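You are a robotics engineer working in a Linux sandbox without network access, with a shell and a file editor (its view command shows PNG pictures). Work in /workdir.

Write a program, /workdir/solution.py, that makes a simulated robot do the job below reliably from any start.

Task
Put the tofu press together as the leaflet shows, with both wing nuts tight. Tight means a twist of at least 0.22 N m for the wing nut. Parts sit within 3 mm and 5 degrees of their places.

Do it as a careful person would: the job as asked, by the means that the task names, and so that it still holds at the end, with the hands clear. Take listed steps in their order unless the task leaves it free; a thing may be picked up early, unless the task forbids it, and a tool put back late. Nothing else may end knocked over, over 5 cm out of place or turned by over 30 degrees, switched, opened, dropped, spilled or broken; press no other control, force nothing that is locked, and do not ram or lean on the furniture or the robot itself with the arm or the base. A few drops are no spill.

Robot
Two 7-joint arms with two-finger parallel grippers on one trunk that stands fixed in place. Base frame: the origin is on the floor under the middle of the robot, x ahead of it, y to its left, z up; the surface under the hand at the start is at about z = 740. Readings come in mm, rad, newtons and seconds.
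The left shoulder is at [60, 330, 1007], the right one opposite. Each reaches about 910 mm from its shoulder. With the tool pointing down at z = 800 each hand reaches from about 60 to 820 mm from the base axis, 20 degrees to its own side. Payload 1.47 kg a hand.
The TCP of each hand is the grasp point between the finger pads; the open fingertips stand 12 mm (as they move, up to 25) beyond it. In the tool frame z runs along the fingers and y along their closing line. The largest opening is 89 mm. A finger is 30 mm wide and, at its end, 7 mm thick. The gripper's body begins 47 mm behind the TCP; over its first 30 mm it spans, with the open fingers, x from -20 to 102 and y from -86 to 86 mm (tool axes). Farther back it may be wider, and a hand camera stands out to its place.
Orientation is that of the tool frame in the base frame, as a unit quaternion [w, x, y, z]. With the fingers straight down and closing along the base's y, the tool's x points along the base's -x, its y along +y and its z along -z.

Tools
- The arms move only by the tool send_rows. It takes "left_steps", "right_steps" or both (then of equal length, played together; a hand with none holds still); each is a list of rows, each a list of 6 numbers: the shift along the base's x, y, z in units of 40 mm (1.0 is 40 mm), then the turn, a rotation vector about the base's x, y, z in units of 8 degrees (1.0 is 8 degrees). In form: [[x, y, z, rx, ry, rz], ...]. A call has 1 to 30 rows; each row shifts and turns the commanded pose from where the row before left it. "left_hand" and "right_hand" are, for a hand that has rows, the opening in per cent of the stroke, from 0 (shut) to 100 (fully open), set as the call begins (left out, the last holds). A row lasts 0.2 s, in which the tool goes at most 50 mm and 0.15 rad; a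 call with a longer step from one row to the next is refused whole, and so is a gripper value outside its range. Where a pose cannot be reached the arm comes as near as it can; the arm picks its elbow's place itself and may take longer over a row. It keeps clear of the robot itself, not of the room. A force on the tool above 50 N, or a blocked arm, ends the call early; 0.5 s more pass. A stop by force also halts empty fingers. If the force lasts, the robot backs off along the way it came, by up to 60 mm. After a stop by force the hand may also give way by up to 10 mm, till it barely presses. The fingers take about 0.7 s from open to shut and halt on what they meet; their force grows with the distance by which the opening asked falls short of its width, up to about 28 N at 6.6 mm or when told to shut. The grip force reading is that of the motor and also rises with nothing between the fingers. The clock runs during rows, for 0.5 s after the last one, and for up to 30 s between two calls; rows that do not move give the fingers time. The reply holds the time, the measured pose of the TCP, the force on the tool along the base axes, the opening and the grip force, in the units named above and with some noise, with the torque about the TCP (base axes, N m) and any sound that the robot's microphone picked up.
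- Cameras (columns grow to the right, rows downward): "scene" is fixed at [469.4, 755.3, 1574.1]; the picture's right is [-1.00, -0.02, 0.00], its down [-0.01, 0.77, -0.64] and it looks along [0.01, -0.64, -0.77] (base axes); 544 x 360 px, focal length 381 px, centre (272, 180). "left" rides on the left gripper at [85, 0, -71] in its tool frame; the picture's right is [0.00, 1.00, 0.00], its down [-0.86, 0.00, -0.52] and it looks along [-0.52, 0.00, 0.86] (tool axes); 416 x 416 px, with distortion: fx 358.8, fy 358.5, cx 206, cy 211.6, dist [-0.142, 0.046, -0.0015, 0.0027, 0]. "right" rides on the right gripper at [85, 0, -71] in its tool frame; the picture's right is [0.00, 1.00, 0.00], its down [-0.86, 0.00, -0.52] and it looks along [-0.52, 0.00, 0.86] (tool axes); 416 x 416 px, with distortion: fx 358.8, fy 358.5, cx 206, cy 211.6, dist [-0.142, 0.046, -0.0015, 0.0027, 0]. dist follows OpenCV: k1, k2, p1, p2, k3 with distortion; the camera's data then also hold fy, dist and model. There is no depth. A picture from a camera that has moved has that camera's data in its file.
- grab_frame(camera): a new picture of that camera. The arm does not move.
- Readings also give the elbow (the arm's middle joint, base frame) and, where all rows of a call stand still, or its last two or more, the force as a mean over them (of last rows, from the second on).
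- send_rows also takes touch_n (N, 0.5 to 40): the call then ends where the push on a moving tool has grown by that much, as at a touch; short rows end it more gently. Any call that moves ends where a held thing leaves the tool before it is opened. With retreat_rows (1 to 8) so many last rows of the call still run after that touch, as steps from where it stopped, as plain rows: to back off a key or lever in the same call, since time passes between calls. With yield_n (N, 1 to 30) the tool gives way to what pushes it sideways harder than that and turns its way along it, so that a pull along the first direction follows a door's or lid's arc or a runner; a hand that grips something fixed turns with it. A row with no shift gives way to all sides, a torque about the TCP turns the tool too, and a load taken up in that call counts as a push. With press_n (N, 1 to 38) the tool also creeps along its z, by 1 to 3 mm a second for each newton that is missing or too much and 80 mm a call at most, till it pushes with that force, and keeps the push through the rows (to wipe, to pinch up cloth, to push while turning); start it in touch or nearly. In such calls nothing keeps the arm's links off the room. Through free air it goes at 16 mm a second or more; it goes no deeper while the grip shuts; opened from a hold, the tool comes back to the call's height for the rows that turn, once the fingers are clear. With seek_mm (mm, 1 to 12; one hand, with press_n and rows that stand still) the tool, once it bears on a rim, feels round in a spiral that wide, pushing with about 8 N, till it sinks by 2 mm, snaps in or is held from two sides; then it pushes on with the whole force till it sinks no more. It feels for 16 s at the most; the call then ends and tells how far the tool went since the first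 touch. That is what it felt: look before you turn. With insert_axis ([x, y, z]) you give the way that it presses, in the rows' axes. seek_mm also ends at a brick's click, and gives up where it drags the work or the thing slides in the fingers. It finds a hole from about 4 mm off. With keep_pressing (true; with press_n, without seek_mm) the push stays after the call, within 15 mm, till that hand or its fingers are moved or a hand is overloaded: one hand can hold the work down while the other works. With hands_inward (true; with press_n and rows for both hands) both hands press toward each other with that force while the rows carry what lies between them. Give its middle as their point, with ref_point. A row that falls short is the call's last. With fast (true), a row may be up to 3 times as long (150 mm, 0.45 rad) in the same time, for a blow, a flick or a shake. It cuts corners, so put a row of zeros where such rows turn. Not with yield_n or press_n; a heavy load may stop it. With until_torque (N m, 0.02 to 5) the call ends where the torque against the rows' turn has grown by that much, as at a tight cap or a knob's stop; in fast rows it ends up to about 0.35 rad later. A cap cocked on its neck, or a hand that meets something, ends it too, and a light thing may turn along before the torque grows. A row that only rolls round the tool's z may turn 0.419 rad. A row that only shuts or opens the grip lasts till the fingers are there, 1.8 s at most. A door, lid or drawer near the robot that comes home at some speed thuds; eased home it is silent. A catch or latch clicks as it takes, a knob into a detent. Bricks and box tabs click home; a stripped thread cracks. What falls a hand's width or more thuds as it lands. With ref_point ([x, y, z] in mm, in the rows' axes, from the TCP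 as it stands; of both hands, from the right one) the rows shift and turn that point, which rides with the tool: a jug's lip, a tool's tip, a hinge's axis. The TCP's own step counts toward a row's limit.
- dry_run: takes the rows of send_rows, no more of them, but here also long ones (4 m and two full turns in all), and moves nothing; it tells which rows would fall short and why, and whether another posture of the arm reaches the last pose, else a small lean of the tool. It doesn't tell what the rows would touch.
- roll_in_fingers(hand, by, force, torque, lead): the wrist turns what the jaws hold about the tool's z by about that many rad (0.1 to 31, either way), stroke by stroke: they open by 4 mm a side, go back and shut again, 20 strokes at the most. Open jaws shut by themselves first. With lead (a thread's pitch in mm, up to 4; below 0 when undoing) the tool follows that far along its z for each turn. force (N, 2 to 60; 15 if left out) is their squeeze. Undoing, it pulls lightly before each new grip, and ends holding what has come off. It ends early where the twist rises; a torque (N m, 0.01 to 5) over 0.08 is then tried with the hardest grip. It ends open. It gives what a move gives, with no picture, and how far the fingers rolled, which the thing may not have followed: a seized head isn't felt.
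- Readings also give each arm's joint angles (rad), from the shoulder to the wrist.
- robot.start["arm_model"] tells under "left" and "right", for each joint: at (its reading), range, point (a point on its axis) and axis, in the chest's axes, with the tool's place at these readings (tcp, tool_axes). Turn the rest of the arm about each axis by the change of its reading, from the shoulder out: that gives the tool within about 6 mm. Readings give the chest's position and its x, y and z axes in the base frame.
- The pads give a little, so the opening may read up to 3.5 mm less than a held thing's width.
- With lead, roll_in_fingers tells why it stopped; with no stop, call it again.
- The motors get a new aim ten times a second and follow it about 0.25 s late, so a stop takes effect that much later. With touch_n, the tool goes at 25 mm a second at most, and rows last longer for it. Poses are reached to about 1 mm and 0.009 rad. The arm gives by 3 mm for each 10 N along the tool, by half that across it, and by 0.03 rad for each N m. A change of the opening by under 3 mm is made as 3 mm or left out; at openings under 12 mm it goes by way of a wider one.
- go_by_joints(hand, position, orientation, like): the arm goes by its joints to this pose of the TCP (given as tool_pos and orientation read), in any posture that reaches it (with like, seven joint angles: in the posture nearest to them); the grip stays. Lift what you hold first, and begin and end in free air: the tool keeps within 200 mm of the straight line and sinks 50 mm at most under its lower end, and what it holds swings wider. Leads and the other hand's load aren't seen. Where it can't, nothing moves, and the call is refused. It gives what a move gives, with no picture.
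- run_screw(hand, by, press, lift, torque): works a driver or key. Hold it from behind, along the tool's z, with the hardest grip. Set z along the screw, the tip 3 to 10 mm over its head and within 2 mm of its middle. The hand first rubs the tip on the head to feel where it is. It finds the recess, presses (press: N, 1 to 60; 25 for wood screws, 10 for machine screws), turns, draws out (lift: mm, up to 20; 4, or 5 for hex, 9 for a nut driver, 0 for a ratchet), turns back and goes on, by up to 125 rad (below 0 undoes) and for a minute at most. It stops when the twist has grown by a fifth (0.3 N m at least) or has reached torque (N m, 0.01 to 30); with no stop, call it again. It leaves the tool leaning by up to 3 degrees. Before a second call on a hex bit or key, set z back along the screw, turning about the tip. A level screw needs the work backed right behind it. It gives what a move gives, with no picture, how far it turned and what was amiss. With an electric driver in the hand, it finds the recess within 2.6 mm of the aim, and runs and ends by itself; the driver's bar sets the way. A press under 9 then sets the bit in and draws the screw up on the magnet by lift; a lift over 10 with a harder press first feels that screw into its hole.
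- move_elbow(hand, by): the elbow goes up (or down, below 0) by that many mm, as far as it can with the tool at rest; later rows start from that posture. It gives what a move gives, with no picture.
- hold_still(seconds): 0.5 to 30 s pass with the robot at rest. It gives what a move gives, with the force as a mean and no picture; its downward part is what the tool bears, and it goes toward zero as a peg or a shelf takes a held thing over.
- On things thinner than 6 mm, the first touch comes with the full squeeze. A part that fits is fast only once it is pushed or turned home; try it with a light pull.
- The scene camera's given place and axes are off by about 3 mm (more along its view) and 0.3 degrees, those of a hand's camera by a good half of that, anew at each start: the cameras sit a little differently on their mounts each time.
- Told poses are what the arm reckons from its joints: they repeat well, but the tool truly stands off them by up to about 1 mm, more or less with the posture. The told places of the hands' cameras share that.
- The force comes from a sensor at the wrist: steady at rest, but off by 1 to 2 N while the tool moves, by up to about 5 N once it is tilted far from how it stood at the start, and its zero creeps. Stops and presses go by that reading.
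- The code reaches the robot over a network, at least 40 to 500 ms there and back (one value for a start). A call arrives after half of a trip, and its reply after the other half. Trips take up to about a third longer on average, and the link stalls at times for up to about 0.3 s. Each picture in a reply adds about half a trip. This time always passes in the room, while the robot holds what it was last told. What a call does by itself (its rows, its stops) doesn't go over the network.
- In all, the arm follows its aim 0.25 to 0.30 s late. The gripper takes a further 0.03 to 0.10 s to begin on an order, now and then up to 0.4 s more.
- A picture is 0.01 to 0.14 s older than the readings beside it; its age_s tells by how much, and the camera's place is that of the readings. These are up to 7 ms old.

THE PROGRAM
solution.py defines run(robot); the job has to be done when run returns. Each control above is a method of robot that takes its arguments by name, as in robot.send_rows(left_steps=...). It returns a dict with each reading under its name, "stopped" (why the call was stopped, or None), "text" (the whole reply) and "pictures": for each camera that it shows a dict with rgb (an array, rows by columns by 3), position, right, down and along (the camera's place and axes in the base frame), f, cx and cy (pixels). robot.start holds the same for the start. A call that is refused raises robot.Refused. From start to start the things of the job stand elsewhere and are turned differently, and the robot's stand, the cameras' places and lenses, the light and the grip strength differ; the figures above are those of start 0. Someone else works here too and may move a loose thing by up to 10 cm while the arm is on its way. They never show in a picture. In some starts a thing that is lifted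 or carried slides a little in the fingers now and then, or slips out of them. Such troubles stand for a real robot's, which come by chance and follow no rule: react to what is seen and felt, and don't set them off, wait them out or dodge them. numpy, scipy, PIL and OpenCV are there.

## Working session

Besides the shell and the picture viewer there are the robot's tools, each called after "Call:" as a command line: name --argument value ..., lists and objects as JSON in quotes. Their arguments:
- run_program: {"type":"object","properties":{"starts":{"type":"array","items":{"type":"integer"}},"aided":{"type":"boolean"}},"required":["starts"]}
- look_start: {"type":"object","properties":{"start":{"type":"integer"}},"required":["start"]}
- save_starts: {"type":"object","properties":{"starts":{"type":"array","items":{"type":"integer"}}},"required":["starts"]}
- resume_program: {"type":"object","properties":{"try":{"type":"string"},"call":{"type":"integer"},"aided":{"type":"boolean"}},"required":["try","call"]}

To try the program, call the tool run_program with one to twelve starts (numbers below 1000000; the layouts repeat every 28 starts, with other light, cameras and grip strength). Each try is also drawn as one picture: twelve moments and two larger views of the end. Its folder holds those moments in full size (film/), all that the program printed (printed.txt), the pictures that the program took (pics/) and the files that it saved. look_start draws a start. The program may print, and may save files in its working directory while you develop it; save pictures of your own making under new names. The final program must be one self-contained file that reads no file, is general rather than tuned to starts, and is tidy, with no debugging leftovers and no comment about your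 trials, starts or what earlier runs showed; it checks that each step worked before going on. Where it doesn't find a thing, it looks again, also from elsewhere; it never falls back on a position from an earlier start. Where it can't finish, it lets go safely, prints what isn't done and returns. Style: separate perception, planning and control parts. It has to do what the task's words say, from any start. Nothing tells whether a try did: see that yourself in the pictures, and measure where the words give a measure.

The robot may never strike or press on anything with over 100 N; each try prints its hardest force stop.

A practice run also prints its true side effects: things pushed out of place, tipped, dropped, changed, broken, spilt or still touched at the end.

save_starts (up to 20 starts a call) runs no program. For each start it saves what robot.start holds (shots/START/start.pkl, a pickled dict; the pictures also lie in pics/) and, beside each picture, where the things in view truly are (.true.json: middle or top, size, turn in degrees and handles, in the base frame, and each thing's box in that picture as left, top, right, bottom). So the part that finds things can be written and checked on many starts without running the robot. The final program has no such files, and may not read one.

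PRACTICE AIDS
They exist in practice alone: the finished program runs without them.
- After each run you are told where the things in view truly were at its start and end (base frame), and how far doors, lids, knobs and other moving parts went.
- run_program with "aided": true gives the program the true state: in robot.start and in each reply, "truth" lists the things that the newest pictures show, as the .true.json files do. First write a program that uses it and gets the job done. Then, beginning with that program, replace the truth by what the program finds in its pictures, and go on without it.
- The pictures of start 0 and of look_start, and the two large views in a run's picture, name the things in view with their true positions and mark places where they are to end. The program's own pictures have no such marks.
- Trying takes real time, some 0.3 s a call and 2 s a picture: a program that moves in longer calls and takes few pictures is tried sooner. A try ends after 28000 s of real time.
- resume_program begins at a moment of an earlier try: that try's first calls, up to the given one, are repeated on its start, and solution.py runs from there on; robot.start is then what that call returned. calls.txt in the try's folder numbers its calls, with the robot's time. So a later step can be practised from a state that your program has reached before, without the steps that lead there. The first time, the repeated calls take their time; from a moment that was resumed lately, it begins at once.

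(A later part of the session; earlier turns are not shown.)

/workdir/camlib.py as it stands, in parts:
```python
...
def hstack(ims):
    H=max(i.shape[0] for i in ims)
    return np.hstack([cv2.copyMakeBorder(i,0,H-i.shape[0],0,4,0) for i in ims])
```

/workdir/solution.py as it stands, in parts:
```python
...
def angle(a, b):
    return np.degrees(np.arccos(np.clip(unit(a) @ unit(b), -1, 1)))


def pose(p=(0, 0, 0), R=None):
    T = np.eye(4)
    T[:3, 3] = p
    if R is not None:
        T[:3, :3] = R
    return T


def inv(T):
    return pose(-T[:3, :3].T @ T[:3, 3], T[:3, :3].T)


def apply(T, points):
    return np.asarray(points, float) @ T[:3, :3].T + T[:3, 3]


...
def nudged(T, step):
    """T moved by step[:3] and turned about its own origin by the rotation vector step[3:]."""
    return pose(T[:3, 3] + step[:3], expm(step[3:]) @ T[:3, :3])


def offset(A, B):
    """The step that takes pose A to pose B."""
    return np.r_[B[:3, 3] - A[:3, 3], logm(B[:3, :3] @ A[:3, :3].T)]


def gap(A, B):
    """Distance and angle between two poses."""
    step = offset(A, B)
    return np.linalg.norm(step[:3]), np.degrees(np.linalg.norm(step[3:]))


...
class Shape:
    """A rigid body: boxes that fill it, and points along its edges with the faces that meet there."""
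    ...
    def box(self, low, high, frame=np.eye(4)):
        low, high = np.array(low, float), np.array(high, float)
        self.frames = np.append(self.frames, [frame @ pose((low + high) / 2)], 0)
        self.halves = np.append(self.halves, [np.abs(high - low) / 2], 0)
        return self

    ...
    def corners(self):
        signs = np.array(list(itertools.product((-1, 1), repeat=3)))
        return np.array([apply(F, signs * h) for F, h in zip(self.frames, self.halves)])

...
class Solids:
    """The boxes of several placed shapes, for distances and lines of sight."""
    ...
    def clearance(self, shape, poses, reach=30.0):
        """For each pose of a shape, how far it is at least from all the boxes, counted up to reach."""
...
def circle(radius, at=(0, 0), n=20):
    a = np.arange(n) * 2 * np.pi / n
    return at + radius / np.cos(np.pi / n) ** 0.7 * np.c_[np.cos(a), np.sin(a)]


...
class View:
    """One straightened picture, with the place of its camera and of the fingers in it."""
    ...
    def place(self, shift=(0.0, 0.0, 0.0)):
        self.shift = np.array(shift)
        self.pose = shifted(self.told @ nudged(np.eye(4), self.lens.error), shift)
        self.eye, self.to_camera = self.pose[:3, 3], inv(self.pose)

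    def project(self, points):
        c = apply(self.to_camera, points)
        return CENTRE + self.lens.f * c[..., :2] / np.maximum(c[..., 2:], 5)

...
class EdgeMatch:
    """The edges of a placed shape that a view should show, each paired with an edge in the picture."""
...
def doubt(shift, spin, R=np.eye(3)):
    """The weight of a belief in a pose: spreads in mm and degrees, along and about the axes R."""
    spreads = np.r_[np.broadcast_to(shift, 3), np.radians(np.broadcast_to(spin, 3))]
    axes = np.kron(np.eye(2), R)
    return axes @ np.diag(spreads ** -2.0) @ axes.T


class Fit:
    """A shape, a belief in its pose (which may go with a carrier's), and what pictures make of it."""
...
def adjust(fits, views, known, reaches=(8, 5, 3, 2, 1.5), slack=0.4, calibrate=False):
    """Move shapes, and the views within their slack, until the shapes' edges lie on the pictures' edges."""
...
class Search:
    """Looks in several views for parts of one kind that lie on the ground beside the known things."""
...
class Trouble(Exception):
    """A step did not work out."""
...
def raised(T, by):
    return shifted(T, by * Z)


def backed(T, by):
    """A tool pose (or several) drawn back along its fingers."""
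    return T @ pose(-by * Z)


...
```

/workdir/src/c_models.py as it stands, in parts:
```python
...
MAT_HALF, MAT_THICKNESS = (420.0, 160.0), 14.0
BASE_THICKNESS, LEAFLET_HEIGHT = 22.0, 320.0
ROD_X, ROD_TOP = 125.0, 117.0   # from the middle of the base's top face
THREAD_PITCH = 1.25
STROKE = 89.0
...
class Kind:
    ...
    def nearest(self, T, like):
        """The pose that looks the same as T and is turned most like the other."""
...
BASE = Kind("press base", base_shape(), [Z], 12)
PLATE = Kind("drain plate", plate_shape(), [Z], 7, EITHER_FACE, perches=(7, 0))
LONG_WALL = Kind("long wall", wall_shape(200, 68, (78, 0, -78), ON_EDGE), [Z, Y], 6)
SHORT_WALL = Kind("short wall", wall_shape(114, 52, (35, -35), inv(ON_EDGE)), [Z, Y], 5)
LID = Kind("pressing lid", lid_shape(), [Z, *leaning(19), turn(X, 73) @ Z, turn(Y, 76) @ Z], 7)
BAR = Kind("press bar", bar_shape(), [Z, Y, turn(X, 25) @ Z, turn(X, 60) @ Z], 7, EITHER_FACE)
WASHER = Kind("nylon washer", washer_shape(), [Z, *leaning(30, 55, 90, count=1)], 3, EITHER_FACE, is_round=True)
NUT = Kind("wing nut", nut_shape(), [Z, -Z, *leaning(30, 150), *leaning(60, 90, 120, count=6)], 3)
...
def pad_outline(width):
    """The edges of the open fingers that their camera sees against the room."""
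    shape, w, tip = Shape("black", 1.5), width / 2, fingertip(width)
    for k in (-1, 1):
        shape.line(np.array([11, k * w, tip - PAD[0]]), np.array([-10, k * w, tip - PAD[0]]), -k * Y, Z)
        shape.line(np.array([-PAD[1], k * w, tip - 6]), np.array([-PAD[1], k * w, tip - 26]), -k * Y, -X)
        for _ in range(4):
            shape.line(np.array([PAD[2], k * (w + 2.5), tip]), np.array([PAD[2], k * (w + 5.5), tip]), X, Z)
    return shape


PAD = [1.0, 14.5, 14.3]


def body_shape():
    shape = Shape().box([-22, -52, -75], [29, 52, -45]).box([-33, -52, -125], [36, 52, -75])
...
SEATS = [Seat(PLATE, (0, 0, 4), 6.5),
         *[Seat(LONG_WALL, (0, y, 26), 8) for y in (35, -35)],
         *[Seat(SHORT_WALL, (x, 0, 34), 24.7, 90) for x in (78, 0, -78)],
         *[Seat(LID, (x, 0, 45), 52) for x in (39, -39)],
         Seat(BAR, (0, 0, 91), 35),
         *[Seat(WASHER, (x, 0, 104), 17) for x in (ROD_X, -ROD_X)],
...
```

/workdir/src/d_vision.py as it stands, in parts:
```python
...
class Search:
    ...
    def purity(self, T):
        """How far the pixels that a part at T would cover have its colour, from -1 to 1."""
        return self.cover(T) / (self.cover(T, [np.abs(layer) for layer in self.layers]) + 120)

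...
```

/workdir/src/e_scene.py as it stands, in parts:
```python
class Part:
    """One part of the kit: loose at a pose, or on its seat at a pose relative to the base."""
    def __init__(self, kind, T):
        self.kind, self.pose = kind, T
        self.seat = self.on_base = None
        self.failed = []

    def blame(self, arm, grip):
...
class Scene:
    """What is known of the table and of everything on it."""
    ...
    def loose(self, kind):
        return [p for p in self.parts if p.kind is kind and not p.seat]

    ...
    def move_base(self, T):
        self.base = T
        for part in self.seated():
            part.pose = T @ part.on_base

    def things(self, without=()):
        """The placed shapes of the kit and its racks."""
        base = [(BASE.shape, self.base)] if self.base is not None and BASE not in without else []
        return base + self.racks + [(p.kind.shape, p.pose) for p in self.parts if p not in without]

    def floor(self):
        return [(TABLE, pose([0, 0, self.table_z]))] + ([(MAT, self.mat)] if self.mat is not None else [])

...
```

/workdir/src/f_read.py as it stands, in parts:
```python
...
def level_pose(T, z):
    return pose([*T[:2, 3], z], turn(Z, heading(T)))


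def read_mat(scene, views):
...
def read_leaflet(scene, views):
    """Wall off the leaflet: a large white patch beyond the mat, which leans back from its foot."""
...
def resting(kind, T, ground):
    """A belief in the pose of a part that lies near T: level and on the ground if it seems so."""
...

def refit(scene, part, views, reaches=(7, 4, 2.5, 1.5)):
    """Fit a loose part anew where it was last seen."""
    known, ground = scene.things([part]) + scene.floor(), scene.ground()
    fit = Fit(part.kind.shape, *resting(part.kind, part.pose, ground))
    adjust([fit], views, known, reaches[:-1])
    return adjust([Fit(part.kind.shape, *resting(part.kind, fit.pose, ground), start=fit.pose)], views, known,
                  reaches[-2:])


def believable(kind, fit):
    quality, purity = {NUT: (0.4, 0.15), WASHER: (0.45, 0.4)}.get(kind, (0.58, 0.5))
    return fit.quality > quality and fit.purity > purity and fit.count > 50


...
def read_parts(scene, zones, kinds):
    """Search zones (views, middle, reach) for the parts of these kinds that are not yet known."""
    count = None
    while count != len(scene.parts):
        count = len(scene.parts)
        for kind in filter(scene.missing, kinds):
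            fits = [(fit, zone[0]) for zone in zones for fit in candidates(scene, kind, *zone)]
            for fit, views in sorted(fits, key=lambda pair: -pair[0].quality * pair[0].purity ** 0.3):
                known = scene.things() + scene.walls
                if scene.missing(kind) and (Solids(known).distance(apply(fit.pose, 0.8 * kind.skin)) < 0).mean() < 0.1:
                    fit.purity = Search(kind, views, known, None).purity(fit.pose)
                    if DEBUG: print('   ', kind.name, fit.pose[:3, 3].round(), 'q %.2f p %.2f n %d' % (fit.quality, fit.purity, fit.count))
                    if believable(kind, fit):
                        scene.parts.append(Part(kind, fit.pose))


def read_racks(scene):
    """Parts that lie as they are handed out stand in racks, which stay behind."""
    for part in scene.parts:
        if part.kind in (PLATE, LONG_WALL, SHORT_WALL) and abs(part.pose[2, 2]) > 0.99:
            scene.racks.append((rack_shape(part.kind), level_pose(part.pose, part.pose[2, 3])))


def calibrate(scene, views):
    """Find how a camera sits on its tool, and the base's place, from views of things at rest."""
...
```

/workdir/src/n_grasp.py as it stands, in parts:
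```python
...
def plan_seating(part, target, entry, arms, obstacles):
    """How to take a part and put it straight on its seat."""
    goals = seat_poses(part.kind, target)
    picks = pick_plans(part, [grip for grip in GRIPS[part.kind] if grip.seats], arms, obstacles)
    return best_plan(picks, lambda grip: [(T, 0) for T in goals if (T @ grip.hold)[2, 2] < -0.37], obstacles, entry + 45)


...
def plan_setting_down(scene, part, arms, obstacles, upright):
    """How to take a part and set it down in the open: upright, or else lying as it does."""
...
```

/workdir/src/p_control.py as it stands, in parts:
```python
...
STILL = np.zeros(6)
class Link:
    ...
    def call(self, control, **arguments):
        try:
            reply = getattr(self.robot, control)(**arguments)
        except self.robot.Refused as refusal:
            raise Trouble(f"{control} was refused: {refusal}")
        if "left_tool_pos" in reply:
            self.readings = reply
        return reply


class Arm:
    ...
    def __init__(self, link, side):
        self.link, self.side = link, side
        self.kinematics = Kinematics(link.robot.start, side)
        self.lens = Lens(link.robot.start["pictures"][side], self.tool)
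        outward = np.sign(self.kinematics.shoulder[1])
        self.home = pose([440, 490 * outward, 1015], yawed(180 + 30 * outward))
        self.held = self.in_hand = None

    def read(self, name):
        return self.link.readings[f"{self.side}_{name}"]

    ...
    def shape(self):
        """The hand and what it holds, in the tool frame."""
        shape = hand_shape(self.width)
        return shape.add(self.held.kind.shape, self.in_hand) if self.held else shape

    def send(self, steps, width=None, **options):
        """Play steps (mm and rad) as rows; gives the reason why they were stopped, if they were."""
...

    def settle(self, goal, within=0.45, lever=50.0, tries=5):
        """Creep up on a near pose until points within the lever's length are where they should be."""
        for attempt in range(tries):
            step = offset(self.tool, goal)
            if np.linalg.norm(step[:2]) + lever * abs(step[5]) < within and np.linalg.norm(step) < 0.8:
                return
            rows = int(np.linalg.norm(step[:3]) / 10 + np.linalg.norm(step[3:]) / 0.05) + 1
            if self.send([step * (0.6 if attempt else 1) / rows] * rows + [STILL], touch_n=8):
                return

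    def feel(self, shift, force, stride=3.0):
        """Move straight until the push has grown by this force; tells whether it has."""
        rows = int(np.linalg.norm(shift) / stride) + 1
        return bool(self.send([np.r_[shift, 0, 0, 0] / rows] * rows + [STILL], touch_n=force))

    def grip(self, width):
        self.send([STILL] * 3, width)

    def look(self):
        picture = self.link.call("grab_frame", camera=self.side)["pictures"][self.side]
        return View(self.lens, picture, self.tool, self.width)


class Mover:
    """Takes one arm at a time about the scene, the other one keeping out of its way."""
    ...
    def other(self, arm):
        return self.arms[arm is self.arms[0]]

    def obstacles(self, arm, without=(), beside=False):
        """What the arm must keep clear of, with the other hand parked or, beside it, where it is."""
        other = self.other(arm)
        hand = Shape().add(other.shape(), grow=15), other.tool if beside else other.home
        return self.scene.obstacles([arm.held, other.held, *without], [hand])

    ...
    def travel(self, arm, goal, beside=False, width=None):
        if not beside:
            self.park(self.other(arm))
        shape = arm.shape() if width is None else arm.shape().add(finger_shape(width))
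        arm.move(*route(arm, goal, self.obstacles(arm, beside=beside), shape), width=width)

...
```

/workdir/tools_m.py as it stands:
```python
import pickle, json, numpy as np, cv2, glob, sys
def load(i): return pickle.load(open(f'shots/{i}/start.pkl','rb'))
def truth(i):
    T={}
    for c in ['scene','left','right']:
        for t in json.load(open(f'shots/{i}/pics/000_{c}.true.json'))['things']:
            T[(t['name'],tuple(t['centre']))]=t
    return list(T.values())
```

```bash
cd /workdir && python - <<'EOF'
import re
s=open('src/f_read.py').read()
s=s.replace("""                    if DEBUG: print('   ', kind.name, fit.pose[:3, 3].round(), 'q %.2f p %.2f n %d' % (fit.quality, fit.purity, fit.count))
""","""                    trace('   found', kind.name, fit.pose[:3, 3].round(), 'q %.2f p %.2f n %d' % (fit.quality, fit.purity, fit.count))  #DEV
""")
s=s.replace('''    return adjust([Fit(part.kind.shape, *resting(part.kind, fit.pose, ground), start=fit.pose)], views, known,
                  reaches[-2:])
''','''    fit = Fit(part.kind.shape, *resting(part.kind, fit.pose, ground), start=fit.pose)
    adjust([fit], views, known, reaches[-2:], slack)
    fit.purity = Search(part.kind, views, scene.things([part]), ground).purity(fit.pose)
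    return fit
''').replace('''def refit(scene, part, views, reaches=(7, 4, 2.5, 1.5)):
    """Fit a loose part anew where it was last seen."""
    known, ground = scene.things([part]) + scene.floor(), scene.ground()
''','''def refit(scene, part, views, reaches=(7, 4, 2.5, 1.5)):
    """Fit a loose part anew where it was last seen."""
    known, ground, slack = scene.things([part]) + scene.floor(), scene.ground(), 0.4 if len(views) > 1 else 0.01
''').replace("adjust([fit], views, known, reaches[:-1])","adjust([fit], views, known, reaches[:-1], slack)")
s=s.rstrip()+'''


def read_press(scene, views, others=(), reaches=(9, 6, 4, 2.5, 1.5)):
    """Fit the base, what is seated on it and some other fits together; gives the base's fit."""
    base = Fit(BASE.shape, level_pose(scene.base, scene.table_z + BASE_TOP), doubt((3, 3, 0.7), (0.15, 0.15, 1)))
    seated = {part: Fit(part.kind.shape, base.guess @ part.on_base, doubt(0.4, 0.4), carrier=base)
              for part in scene.seated()}
    moving = [part for part in scene.parts if part.seat or part.held]
    adjust([base, *seated.values(), *others], views, scene.things([BASE, *moving]), reaches,
           0.4 if len(views) > 1 else 0.01)
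    trace('   press q %.2f n %d' % (base.quality, base.count), offset(scene.base, base.pose) * RD, [round(f.quality, 2) for f in seated.values()])  #DEV
    base.together = sum(f.quality * f.count for f in [base, *seated.values()]) / (
        10 + sum(f.count for f in [base, *seated.values()]))
    if base.together > 0.4:
        for part, fit in seated.items():
            part.on_base = inv(base.pose) @ fit.pose
        scene.move_base(base.pose)
    return base


'''
open('src/f_read.py','w').write(s)
s=open('src/c_models.py').read()
s=s.replace("BASE_THICKNESS, LEAFLET_HEIGHT = 22.0, 320.0\n","BASE_THICKNESS, LEAFLET_HEIGHT = 22.0, 320.0\nBASE_TOP = MAT_THICKNESS + BASE_THICKNESS\n")
s=s.replace("tip - PAD[0]","tip - 1").replace("-PAD[1]","-14.5").replace("PAD[2]","14.3").replace("PAD = [1.0, 14.5, 14.3]\n\n\n","")
s=s.rstrip()+"\n\n\n"
open('src/c_models.py','w').write(s)
s=open('src/e_scene.py').read()
s=s.replace("""        self.seat = self.on_base = None
""","""        self.seat = self.on_base = None
        self.held = self.inspected = False
""")
s=s.replace("[(p.kind.shape, p.pose) for p in self.parts if p not in without]","[(p.kind.shape, p.pose) for p in self.parts if not (p.held or p in without)]")
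open('src/e_scene.py','w').write(s)
s=open('src/f_read.py').read()
s=s.replace("""    moving = [part for part in scene.parts if part.seat or part.held]
""","").replace("scene.things([BASE, *moving])","scene.things([BASE, *seated])")
open('src/f_read.py','w').write(s)
s=open('src/p_control.py').read()
s=s.replace("return self.scene.obstacles([arm.held, other.held, *without], [hand])","return self.scene.obstacles(without, [hand])")
s=s.replace('''    def settle(self, goal, within=0.45, lever=50.0, tries=5):
        """Creep up on a near pose until points within the lever's length are where they should be."""
        for attempt in range(tries):
            step = offset(self.tool, goal)
            if np.linalg.norm(step[:2]) + lever * abs(step[5]) < within and np.linalg.norm(step) < 0.8:
                return
            rows = int(np.linalg.norm(step[:3]) / 10 + np.linalg.norm(step[3:]) / 0.05) + 1
            if self.send([step * (0.6 if attempt else 1) / rows] * rows + [STILL], touch_n=8):
                return
''','''    def creep(self, step, force, stride=5.0):
        """Make a small step slowly, or stop where the push has grown by this force; tells whether it has."""
        rows = int(max(np.linalg.norm(step[:3]) / stride, np.linalg.norm(step[3:]) / 0.04)) + 1
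        return bool(self.send([step / rows] * rows + [STILL], touch_n=force))

    def settle(self, goal, within=0.8, points=np.zeros((1, 3)), tries=4):
        """Creep up on a near pose until these points of the tool frame are where they should be."""
        for attempt in range(tries):
            miss = (apply(goal, points) - apply(self.tool, points)) * [1, 1, 0.4]
            if np.linalg.norm(miss, axis=1).max() < within and gap(self.tool, goal)[1] < 0.7:
                break
            if self.creep(offset(self.tool, goal) * (0.6 if attempt else 1), 8):
                raise Trouble(f"the {self.side} hand met something on its way")
''').replace('''    def feel(self, shift, force, stride=3.0):
        """Move straight until the push has grown by this force; tells whether it has."""
        rows = int(np.linalg.norm(shift) / stride) + 1
        return bool(self.send([np.r_[shift, 0, 0, 0] / rows] * rows + [STILL], touch_n=force))
''','''    def feel(self, shift, force, stride=3.0):
        return self.creep(np.r_[shift, 0, 0, 0], force, stride)

    def holds(self):
        """Whether the opening still is that of the grip that was taken."""
        return self.held is not None and abs(self.width - self.held_width) < 3.5
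''').replace("self.held = self.in_hand = None","self.held = self.in_hand = self.held_width = None")
s=s.replace('''        if "left_tool_pos" in reply:
''','''        record(self, control, arguments, reply)  #DEV
        if "left_tool_pos" in reply:
''')
s=s.rstrip()+"\n\n\n"
open('src/p_control.py','w').write(s)
EOF
cat > src/q_observe.py <<'EOF'
class Observer:
    """Takes the cameras where they are needed to keep the scene up to date."""

    SEARCH_ORDER = [BAR, PLATE, LONG_WALL, LID, SHORT_WALL, WASHER, NUT]

    def __init__(self, mover):
        self.mover, self.scene = mover, mover.scene

    def views_of(self, target, distance, count, arms=None, probes=None):
        views = []
        for _ in range(count):
            views.append(self.mover.view(target, distance, arms, views, probes))
        return views

    def table_frame(self):
        """A frame on the mat under the base: y along the base and to the left, x away from the robot."""
        along = self.scene.base[:3, 0] * np.sign(self.scene.base[1, 0])
        return pose(self.scene.base[:3, 3] - BASE_THICKNESS * Z, np.array([np.cross(along, Z), along, Z]).T)

    def find_base(self, views):
        """Search for the base, in more and more views."""
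        scene = self.scene
        for spot in ((520, 50), (520, -150), (520, 250), (660, 50), (420, 50)):
            views.append(self.mover.view(np.r_[spot, scene.table_z + 20], 450, earlier=views[2:]))
            search = Search(BASE, views, scene.things([BASE, *scene.seated()]), scene.ground(with_press=False))
            fits = search.run((250, -400), (850, 450))
            trace('base', [(f.pose[:3, 3].round(), round(f.quality, 2), round(f.purity, 2), f.count) for f in fits[:3]])  #DEV
            if fits and fits[0].quality > 0.3:
                found = fits[0].pose if scene.base is None else BASE.nearest(fits[0].pose, scene.base)
                return scene.move_base(level_pose(found, found[2, 3]))
        raise Trouble("the base is nowhere to be seen")

    def survey(self):
        """Find the base, the mat, the leaflet and the parts, and calibrate both cameras on the way."""
        scene, mover = self.scene, self.mover
        self.find_base([View(arm.lens, mover.link.robot.start["pictures"][arm.side], arm.tool, arm.width)
                        for arm in mover.arms])
        frame = self.table_frame()
        scene.unexplored = [(Shape().box([-260, -600, 0], [260, 600, 96]).box([220, -600, 0], [600, 600, 256]), frame)]
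        zones, middle, own = [], [], []
        for arm in mover.arms[::-1]:
            end = apply(frame, 300 * np.sign(arm.home[1, 3]) * Y)
            middle += self.views_of(frame[:3, 3], 335, 3, [arm])
            scene.base = calibrate(scene, middle[-3:]).pose
            zones.append((self.views_of(end, 400, 3, [arm]), end, 260))
            own.append(middle[-3:] + zones[-1][0])
        scene.table_z, views = scene.base[2, 3] - BASE_TOP, own[0] + own[1]
        read_mat(scene, views)
        read_leaflet(scene, views)
        read_parts(scene, zones + [(middle, frame[:3, 3], 260)], self.SEARCH_ORDER)
        bases = [calibrate(scene, some).pose for some in own]
        trace('bases', bases[0][:3, 3], bases[1][:3, 3], [a.lens.error * RD for a in mover.arms])  #DEV
        scene.base = nudged(bases[0], offset(*bases) / 2)
        scene.table_z = scene.base[2, 3] - BASE_TOP
        scene.mat[2, 3] = scene.table_z + MAT_THICKNESS
        for part in scene.parts:
            part.pose = refit(scene, part, showing(views, part) or views).pose
        read_racks(scene)
        scene.unexplored = []

    def review(self, near, distance=330):
        """Look round a place: forget the loose parts that are gone from there, and find those that are new."""
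        scene = self.scene
        near = np.r_[near[:2], scene.table_z + MAT_THICKNESS]
        views = self.views_of(near, distance, 3)
        for part in [p for p in scene.parts if not (p.seat or p.held) and len(showing(views, p)) > 1]:
            fit = refit(scene, part, showing(views, part))
            trace('   review', part.kind.name, part.pose[:3, 3].round(), 'q %.2f p %.2f n %d' % (fit.quality, fit.purity, fit.count))  #DEV
            if believable(part.kind, fit):
                part.pose = fit.pose
            elif fit.count > 50:
                scene.parts.remove(part)
        read_parts(scene, [(views, near, 0.6 * distance)], self.SEARCH_ORDER)

    def hunt(self, kind):
        """Look all over the table until a loose part of this kind turns up."""
        frame = self.table_frame()
        for distance in (380, 290):
            for spot in itertools.product((-110, 110), (0, -200, 200, -400, 400)):
                self.review(apply(frame, [*spot, 0]), distance)
                if self.scene.loose(kind):
                    return
        raise Trouble(f"no {kind.name} is to be seen")

    def lose(self, part, near):
        """Forget where a part is, and look for it round a place."""
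        self.scene.parts.remove(part)
        self.review(near)
        for found in self.scene.loose(part.kind):
            if found.fresh:
                found.failed = part.failed

    def inspect(self, part):
        """Make out from close by how a small part lies."""
        scene, kind, at = self.scene, part.kind, part.pose[:3, 3]
        views = self.views_of(at, 190, 3, probes=apply(part.pose, kind.corners[::5]))
        search = Search(kind, views, scene.things([part]), scene.ground())
        fits = [refit(scene, part, views)]
        fits += [refit(scene, Part(kind, fit.pose), views, part) for fit in search.run(at[:2] - 15, at[:2] + 15, 8)[:3]]
        best = max(fits, key=lambda fit: fit.quality)
        trace('   inspect', kind.name, [(f.pose[:3, 3].round(1), round(angle(f.pose[:3, 2], Z)), round(f.quality, 2), round(f.purity, 2)) for f in fits])  #DEV
        sketch('inspect', views, [(kind.shape, best.pose)])  #DEV
        if not believable(kind, best):
            self.lose(part, at)
            raise Trouble(f"the {kind.name} is not where it was")
        part.pose, part.inspected = best.pose, True

    def confirm(self, part, arm):
        """See the part once more from where the hand sets out to take it."""
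        view = arm.look()
        fit = refit(self.scene, part, [view], reaches=(10, 6, 4, 2.5, 1.5))
        distance, spin = gap(part.pose, fit.pose)
        trace('   confirm', offset(part.pose, fit.pose) * RD, 'q %.2f p %.2f n %d' % (fit.quality, fit.purity, fit.count))  #DEV
        sketch('confirm', [view], [(part.kind.shape, fit.pose)])  #DEV
        if fit.quality < 0.3 or fit.purity < 0.1:
            self.lose(part, part.pose[:3, 3])
            raise Trouble(f"the {part.kind.name} is not where it was")
        part.pose = fit.pose
        if distance > 5 or spin > 8:
            part.inspected = False
            raise Trouble(f"the {part.kind.name} lies otherwise than it did")

    def align(self, arm, play):
        """See in one picture how the part sits in the fingers and where the press is."""
        view, kind = arm.look(), arm.held.kind
        held = Fit(kind.shape, arm.tool @ arm.in_hand, doubt((play, 0.25, play), (0.4, 1.5 * play, 0.4), arm.tool[:3, :3]))
        base = read_press(self.scene, [view], [held])
        trace('   held q %.2f n %d' % (held.quality, held.count), offset(arm.in_hand, inv(arm.tool) @ held.pose) * RD, np.sqrt(np.diag(held.spread)) * RD)  #DEV
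        sketch('align', [view], [(kind.shape, held.pose), (BASE.shape, base.pose)] + [(p.kind.shape, p.pose) for p in self.scene.seated()])  #DEV
        arm.in_hand = inv(arm.tool) @ held.pose
        if base.together <= 0.4:
            raise Trouble("the press is not where it was")

    def is_seated(self, part, seat, views):
        """Whether these views show the part on its seat."""
        scene = self.scene
        fit, part.held = Fit(part.kind.shape, part.pose, doubt(1.5, 2)), True
        read_press(scene, views, [fit])
        part.held, part.pose = False, fit.pose
        distance, spin = gap(part.kind.nearest(fit.pose, scene.base @ seat.pose), scene.base @ seat.pose)
        trace('   seated? q %.2f n %d' % (fit.quality, fit.count), offset(seat.pose, inv(scene.base) @ part.kind.nearest(fit.pose, scene.base @ seat.pose)) * RD)  #DEV
        sketch('seated', views, [(part.kind.shape, fit.pose), (BASE.shape, scene.base)] + [(p.kind.shape, p.pose) for p in self.scene.seated()])  #DEV
        return fit.quality > 0.3 and distance < 2.5 and spin < 3.5


EOF
cat > src/r_job.py <<'EOF'
class Handler:
    """Takes parts, puts them on their seats and sets them down."""

    def __init__(self, mover, observer):
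        self.mover, self.observer, self.scene = mover, observer, mover.scene

    def pick(self, part, plan):
        arm, grip = plan.arm, plan.grip
        self.mover.travel(arm, backed(part.pose @ grip.first, STAND_OFF), width=plan.opening)
        self.observer.confirm(part, arm)
        part.failed.append((arm, grip.hold))
        tool = part.pose @ grip.first
        arm.settle(backed(tool, 38))
        touched = arm.creep(offset(backed(tool, 38), tool), 5, 4)
        trace('   at part', offset(arm.tool, tool) * RD, touched)  #DEV
        if touched and gap(arm.tool, tool)[0] > 3:
            part.inspected = False
            raise Trouble(f"the fingers met something short of the {part.kind.name}")
        if touched:
            arm.feel(-1.0 * tool[:3, 2], 30)
        arm.grip(0)
        trace('   gripped', arm.width, grip.width, arm.read('ft_force'))  #DEV
        if not -4 < arm.width - grip.width < 3:
            part.inspected = False
            raise Trouble(f"the fingers closed to {arm.width:.0f} mm on the {part.kind.name}")
        arm.held, arm.in_hand, arm.held_width, part.held = part, inv(grip.hold), arm.width, True
        if arm.feel(22 * Z, 20, 4) or not arm.holds():
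            raise Trouble(f"the {part.kind.name} did not come up")

    def let_go(self, arm):
        """Open the fingers a little and draw them off the part."""
        part, arm.held = arm.held, None
        part.pose, part.held, part.inspected = arm.tool @ arm.in_hand, False, False
        arm.grip(arm.held_width + 10)
        arm.feel(-45 * arm.tool[:3, 2], 12, 5)

    def lower(self, arm, seat, on_base):
        """Line the held part up over its seat and lower it; gives how far it stays above the seat."""
        kind = seat.kind

        def tool_at(height):
            return raised(self.scene.base @ on_base, height) @ inv(arm.in_hand)

        def left():
            return (arm.tool @ arm.in_hand)[2, 3] - (self.scene.base @ on_base)[2, 3]

        self.mover.travel(arm, tool_at(seat.entry + 45))
        self.observer.align(arm, 2.0)
        arm.settle(tool_at(seat.entry + 45), 2)
        arm.settle(tool_at(seat.entry + 8), 1.5)
        self.observer.align(arm, 0.7)
        ends = apply(arm.in_hand, 0.8 * np.outer((1, -1), X) * kind.corners[:, 0].max())
        arm.settle(tool_at(seat.entry + 2), 0.4, ends, 6)
        trace('   lined up', offset(arm.tool @ arm.in_hand, raised(self.scene.base @ on_base, seat.entry + 2)) * RD)  #DEV
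        arm.feel(-(left() + 3) * Z, 5, 2)
        trace('   left %.1f' % left(), offset(arm.tool @ arm.in_hand, self.scene.base @ on_base) * RD, arm.read('ft_force'), arm.read('ft_torque'))  #DEV
        if left() > 2 and kind is not NUT:
            arm.send([STILL] * 3, press_n=9, seek_mm=3, insert_axis=[0, 0, -1])
            trace('   sought %.1f' % left(), offset(arm.tool @ arm.in_hand, self.scene.base @ on_base) * RD, self.mover.link.readings['text'][-600:])  #DEV
        return left()

    def seat(self, arm, seat, goal):
        part, on_base = arm.held, inv(self.scene.base) @ goal
        for _ in range(4):
            left = self.lower(arm, seat, on_base)
            if left < 2 or seat.kind is NUT:
                break
            arm.feel((seat.entry + 20 - left) * Z, 25, 5)
        else:
            raise Trouble(f"the {part.kind.name} does not go in")
        if seat.kind is NUT:
            raise SystemExit
        self.let_go(arm)
        if not self.observer.is_seated(part, seat, [arm.look()]):
            if not self.observer.is_seated(part, seat, self.observer.views_of(part.pose[:3, 3], 230, 2)):
                raise Trouble(f"the {part.kind.name} is not on its seat")
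        part.seat, part.on_base = seat, inv(self.scene.base) @ part.pose

    def set_down(self, arm, goal):
        part = arm.held
        self.mover.travel(arm, raised(goal, 35) @ inv(arm.in_hand))
        if arm.feel(-42 * Z, 4):
            arm.feel(0.7 * Z, 30)
        self.let_go(arm)
        self.observer.lose(part, part.pose[:3, 3])


# ======================================================================================
# The job.
# ======================================================================================
class Job:
    def __init__(self, robot):
        self.scene = Scene()
        self.mover = Mover(robot, self.scene)
        self.observer = Observer(self.mover)
        self.handler = Handler(self.mover, self.observer)

    def choose(self, seat):
        """The next part to take for a seat and how; and whether it can go straight there."""
        scene, arms = self.scene, self.mover.arms
        if not scene.loose(seat.kind):
            self.observer.hunt(seat.kind)
        parts = scene.loose(seat.kind)
        for part in parts:
            if part.kind.small and not part.inspected:
                self.observer.inspect(part)
        obstacles = {part: {arm: self.mover.obstacles(arm, [part]) for arm in arms} for part in parts}
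        planners = [lambda part: plan_seating(part, scene.base @ seat.pose, seat.entry, arms, obstacles[part]),
                    lambda part: plan_setting_down(scene, part, arms, obstacles[part], True),
                    lambda part: plan_setting_down(scene, part, arms, obstacles[part], False)]
        for planner in planners:
            options = [(plan, part) for part in parts for plan in [planner(part)] if plan]
            if options:
                return *min(options, key=lambda option: option[0].cost), planner is planners[0]
        raise Trouble(f"there is no way to take the {seat.kind.name}")

    def recover(self):
        """Free the hands after a step that went wrong."""
        for arm in self.mover.arms:
            if arm.held:
                raise SystemExit
            if self.scene.obstacles().clearance(arm.shape(), [arm.tool])[0] < 12:
                arm.grip(min(arm.width + 10, STROKE))
                arm.feel(-45 * arm.tool[:3, 2], 15, 5)

    def fill(self, seat):
        for _ in range(8):
            try:
                plan, part, straight = self.choose(seat)
                trace(seat.kind.name, 'straight' if straight else 'DOWN', plan.arm.side, 'cost %.0f' % plan.cost, part.pose[:3, 3], 'lean %.0f %.0f' % (angle((part.pose @ plan.grip.first)[:3, 2], -Z), angle((plan.goal @ plan.grip.hold)[:3, 2], -Z)), 'w', plan.grip.width, 'skew', plan.grip.skew)  #DEV
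                self.handler.pick(part, plan)
                if straight:
                    return self.handler.seat(plan.arm, seat, plan.goal)
                self.handler.set_down(plan.arm, plan.goal)
            except Trouble as trouble:
                print(f"Trying again: {trouble}")
                trace('TROUBLE', trouble)  #DEV
                self.recover()
        raise Trouble(f"the {seat.kind.name} could not be put in place")

    def do(self):
        self.observer.survey()
        for seat in SEATS:
            self.fill(seat)


def run(robot):
    job = Job(robot)
    try:
        job.do()
    except Trouble as trouble:
        print(f"Not done: {trouble}")
    except SystemExit:  #DEV
        pass  #DEV
EOF
python - <<'EOF'
s=open('/workdir/src/f_read.py').read()
s=s.replace('''def refit(scene, part, views, reaches=(7, 4, 2.5, 1.5)):
    """Fit a loose part anew where it was last seen."""
    known, ground, slack = scene.things([part]) + scene.floor(), scene.ground(), 0.4 if len(views) > 1 else 0.01
    fit = Fit(part.kind.shape, *resting(part.kind, part.pose, ground))
''','''def showing(views, part):
    return [view for view in views if view.at(view.lens.valid, part.pose[:3, 3])]


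def refit(scene, part, views, start=None, reaches=(7, 4, 2.5, 1.5)):
    """Fit a loose part anew, from where it was last seen or from another start."""
    known, ground, slack = scene.things([part]) + scene.floor(), scene.ground(), 0.4 if len(views) > 1 else 0.01
    fit = Fit(part.kind.shape, *resting(part.kind, part.pose if start is None else start, ground))
''')
open('/workdir/src/f_read.py','w').write(s)
s=open('/workdir/src/q_observe.py').read()
s=s.replace("refit(scene, Part(kind, fit.pose), views, part)","refit(scene, part, views, fit.pose)")
s=s.replace('''        self.scene.parts.remove(part)
        self.review(near)
        for found in self.scene.loose(part.kind):
            if found.fresh:
                found.failed = part.failed
''','''        known = list(self.scene.parts)
        self.scene.parts.remove(part)
        self.review(near)
        for found in self.scene.loose(part.kind):
            if found not in known and gap(found.pose, part.pose)[0] < 10:
                found.failed = part.failed
''')
open('/workdir/src/q_observe.py','w').write(s)
EOF
cat > devhooks.py <<'EOF'


import pickle, time, os
np.set_printoptions(precision=2, suppress=True, linewidth=200)
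RD = np.r_[1, 1, 1, [180 / np.pi] * 3]
_S = dict(n=0, t=0.0, k=0, last=None)
def trace(*a):
    with open('trace.txt', 'a') as f:
        print('%4d %5.0f' % (_S['n'], _S['t']), *a, file=f)
def record(link, control, arguments, reply):
    _S['n'] += 1; _S['t'] = reply.get('time', _S['t'])
    if reply.get('stopped') and 'as much as was asked' not in reply['stopped']:
        trace('   STOP', reply['stopped'][:200])
    for line in reply.get('text', '').split('\n'):
        if 'sound' in line or 'heard' in line or 'microphone' in line:
            trace('   SOUND', line[:200])
    if control != 'grab_frame':
        with open('log.pkl', 'ab') as f:
            pickle.dump((_S['n'], control, arguments, {k: v for k, v in reply.items() if k not in ('pictures',)}), f)
    else:
        side = arguments['camera']; p = dict(reply['pictures'][side]); p['rgb'] = cv2.imencode('.png', p['rgb'])[1]
        with open('pictures.pkl', 'ab') as f:
            pickle.dump((_S['n'], side, p, {k: v for k, v in link.readings.items() if k not in ('pictures', 'text', 'arm_model', 'truth')}, reply.get('truth')), f)
def sketch(tag, views, placed):
    ims = []
    for v in views:
        im = cv2.resize(v.image[..., ::-1].astype(np.uint8), None, fx=2, fy=2, interpolation=cv2.INTER_CUBIC)
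        for i, (sh, T) in enumerate(placed):
            m = EdgeMatch(sh, T, v, Solids(placed[:i] + placed[i + 1:]), 1.5)
            for u, s in zip(v.project(apply(T, m.local)), m.support):
                cv2.circle(im, tuple(((u + .5) * 2 - .5).round().astype(int)), 1, ((0, 255, 0) if i else (255, 255, 0)) if s > .5 else (0, 0, 255), -1)
        ims.append(im)
    cv2.imwrite('k%04d_%s.jpg' % (_S['n'], tag), np.hstack(ims), [1, 80])
    with open('fits.pkl', 'ab') as f:
        names = {id(k.shape): k.name for k in (BASE, PLATE, LONG_WALL, SHORT_WALL, LID, BAR, WASHER, NUT)}
        pickle.dump((_S['n'], tag, [v.lens.error for v in views], [(names[id(s)], T) for s, T in placed]), f)
EOF
cat > build.py <<'EOF'
import glob,sys,re
dev=len(sys.argv)>1
s=''.join(open(f).read().rstrip()+'\n\n\n' for f in sorted(glob.glob('/workdir/src/[a-z]_*.py'))).rstrip()+'\n'
if dev:
    s+=open('/workdir/devhooks.py').read()
    for f in sys.argv[2:]: s+='\n\n'+open(f).read()
else: s=''.join(l for l in s.splitlines(True) if not l.rstrip().endswith('#DEV'))
compile(s,'solution.py','exec'); open('/workdir/solution.py','w').write(s); print(len(s.splitlines()),'lines')
EOF
cat > dev.py <<'EOF'
import glob,pickle,time,sys,json,os
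for f in sorted(glob.glob('/workdir/src/[a-z]_*.py')): exec(compile(open(f).read(),f,'exec'))
exec(open('/workdir/devhooks.py').read())
VERB=bool(os.environ.get('D'))
def trace(*a):
    if VERB: print(*a)
def sketch(*a): pass
from tools_m import load,truth
np.set_printoptions(precision=1,suppress=True,linewidth=170)
KN={k.name:k for k in (BASE,PLATE,LONG_WALL,SHORT_WALL,LID,BAR,WASHER,NUT)}
EOF
python build.py dev; python -c "
from tools_m import *
for n in range(28):
    T=truth(n); b=[t for t in T if t['name']=='press base'][0]['centre']
    print(n,b[:2],[(t['name'][:2],int(t['centre'][0]-b[0]),int(t['centre'][1]-b[1]),int(t['centre'][2]),t['tilt']) for t in T if t['name'] in ('nylon washer','wing nut','pressing lid','press bar') and (t['tilt'] or t['centre'][2] not in (758,765,791,763))])
"
```

```text
1879 lines
0 [550.0, 100.0] [('pr', -182, -302, 785, 21), ('pr', -38, -443, 786, 15), ('wi', -133, -17, 762, 90)]
1 [450.0, 150.0] [('wi', -11, -334, 762, 90)]
2 [650.0, 0.0] [('ny', -195, 145, 744, 0), ('wi', -176, 7, 750, 85)]
3 [550.0, -50.0] [('wi', 46, -367, 762, 90)]
4 [600.0, 0.0] [('ny', -169, 271, 752, 90), ('wi', -114, -235, 762, 90)]
5 [600.0, 150.0] [('ny', -186, 44, 744, 0), ('wi', -158, -60, 762, 90)]
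6 [500.0, 50.0] [('pr', 174, 123, 758, 20), ('ny', -173, 41, 744, 0), ('wi', -57, -402, 762, 90)]
7 [500.0, -50.0] [('ny', -172, -198, 752, 90), ('ny', 167, -212, 752, 52), ('wi', -178, 6, 747, 119)]
8 [450.0, 50.0] [('ny', -178, 187, 744, 0), ('wi', -130, -64, 762, 90)]
9 [450.0, 150.0] [('ny', -180, -179, 744, 180), ('ny', -168, 37, 751, 49), ('wi', -107, -88, 762, 90)]
10 [600.0, 100.0] [('pr', 94, -445, 785, 24), ('wi', -172, -212, 750, 142)]
11 [550.0, -50.0] [('pr', 42, -442, 786, 19), ('ny', -172, 265, 752, 90), ('wi', -158, -124, 762, 90)]
12 [550.0, 100.0] [('wi', -111, -41, 762, 90)]
13 [550.0, 50.0] [('wi', -168, -195, 751, 70)]
14 [550.0, 50.0] [('pr', 0, -435, 788, 19), ('ny', -173, -141, 744, 0), ('wi', -140, -288, 762, 90)]
15 [450.0, 100.0] [('ny', -181, -243, 744, 180), ('wi', -141, -321, 762, 90)]
16 [550.0, 100.0] [('pr', -184, -143, 785, 23), ('pr', 224, -200, 749, 0), ('ny', 173, 3, 744, 0), ('wi', -168, -291, 750, 73)]
17 [500.0, 50.0] [('wi', 54, -432, 751, 93)]
18 [550.0, -50.0] [('wi', -150, -249, 762, 90)]
19 [450.0, 150.0] [('ny', -192, -3, 744, 0), ('wi', -128, -360, 762, 90)]
20 [650.0, 0.0] [('ny', -174, 95, 744, 0), ('wi', -29, -347, 762, 90)]
21 [450.0, 0.0] [('pr', 53, -443, 786, 15), ('ny', -168, -65, 752, 56), ('wi', 173, -333, 748, 90)]
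22 [550.0, 0.0] [('wi', -151, -89, 762, 90)]
23 [500.0, 150.0] [('wi', -172, -298, 750, 76)]
24 [400.0, 100.0] [('pr', -10, -445, 786, 15), ('ny', 193, 31, 744, 0), ('ny', -168, -202, 751, 46), ('wi', -84, -414, 762, 90)]
25 [500.0, -50.0] [('wi', -129, -228, 762, 90)]
26 [550.0, 50.0] [('ny', -167, 11, 752, 52), ('wi', -157, -204, 762, 90)]
27 [500.0, 50.0] [('pr', 100, -447, 785, 15), ('pr', 192, 27, 755, 90), ('wi', -75, -373, 762, 90)]
```

Call:
run_program --starts '[12]'

```text
start 12: the program ran to its end; ended at 656 s after 285 calls; force stops 0; side effects: tp nut1 is still touched; picture: runs/010_start12/film.png
truly, at the start (base frame, mm): drain plate middle [505.0, 395.0, 765.0], turned -90.0 degrees; long wall middle [595.0, 395.0, 788.0], turned -90.0 degrees; long wall middle [675.0, 395.0, 788.0], turned -90.0 degrees; short wall middle [525.0, -145.0, 780.0], turned -90.0 degrees; short wall middle [600.0, -145.0, 780.0], turned -90.0 degrees; short wall middle [675.0, -145.0, 780.0], turned -90.0 degrees; pressing lid middle [396.0, -30.0, 791.0], turned -144.0 degrees; pressing lid middle [405.0, -134.0, 791.0], turned 0.0 degrees; press bar middle [675.0, 100.0, 763.0], turned -90.0 degrees; nylon washer middle [422.0, 282.0, 758.0], turned -8.0 degrees; nylon washer middle [391.0, 89.0, 758.0], turned -36.0 degrees; wing nut middle [439.0, 59.0, 762.0], turned 110.0 degrees; wing nut middle [455.0, -200.0, 765.0], turned -90.0 degrees; press base middle [550.0, 100.0, 823.0], turned -90.0 degrees; tofu press board middle [550.0, 100.0, 753.0], turned -90.0 degrees
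truly, at the end (base frame, mm): drain plate middle [549.0, 101.0, 780.0], turned -90.0 degrees; long wall middle [514.0, 102.0, 802.0], turned -90.0 degrees; long wall middle [584.0, 102.0, 802.0], turned -90.0 degrees; short wall middle [549.0, 179.0, 810.0], turned -180.0 degrees; short wall middle [549.0, 102.0, 810.0], turned 180.0 degrees; short wall middle [549.0, 24.0, 810.0], turned -180.0 degrees; pressing lid middle [549.0, 141.0, 821.0], turned -90.0 degrees; pressing lid middle [549.0, 63.0, 821.0], turned 90.0 degrees; press bar middle [548.0, 102.0, 867.0], turned -90.0 degrees; nylon washer middle [549.0, -23.0, 880.0], turned 48.0 degrees; nylon washer middle [548.0, 227.0, 880.0], turned 112.0 degrees; wing nut middle [440.0, 57.0, 762.0], turned 110.0 degrees; wing nut middle [549.0, 227.0, 902.0], turned 109.0 degrees; press base middle [549.0, 102.0, 823.0], turned -90.0 degrees; tofu press board middle [550.0, 100.0, 753.0], turned -90.0 degrees
```

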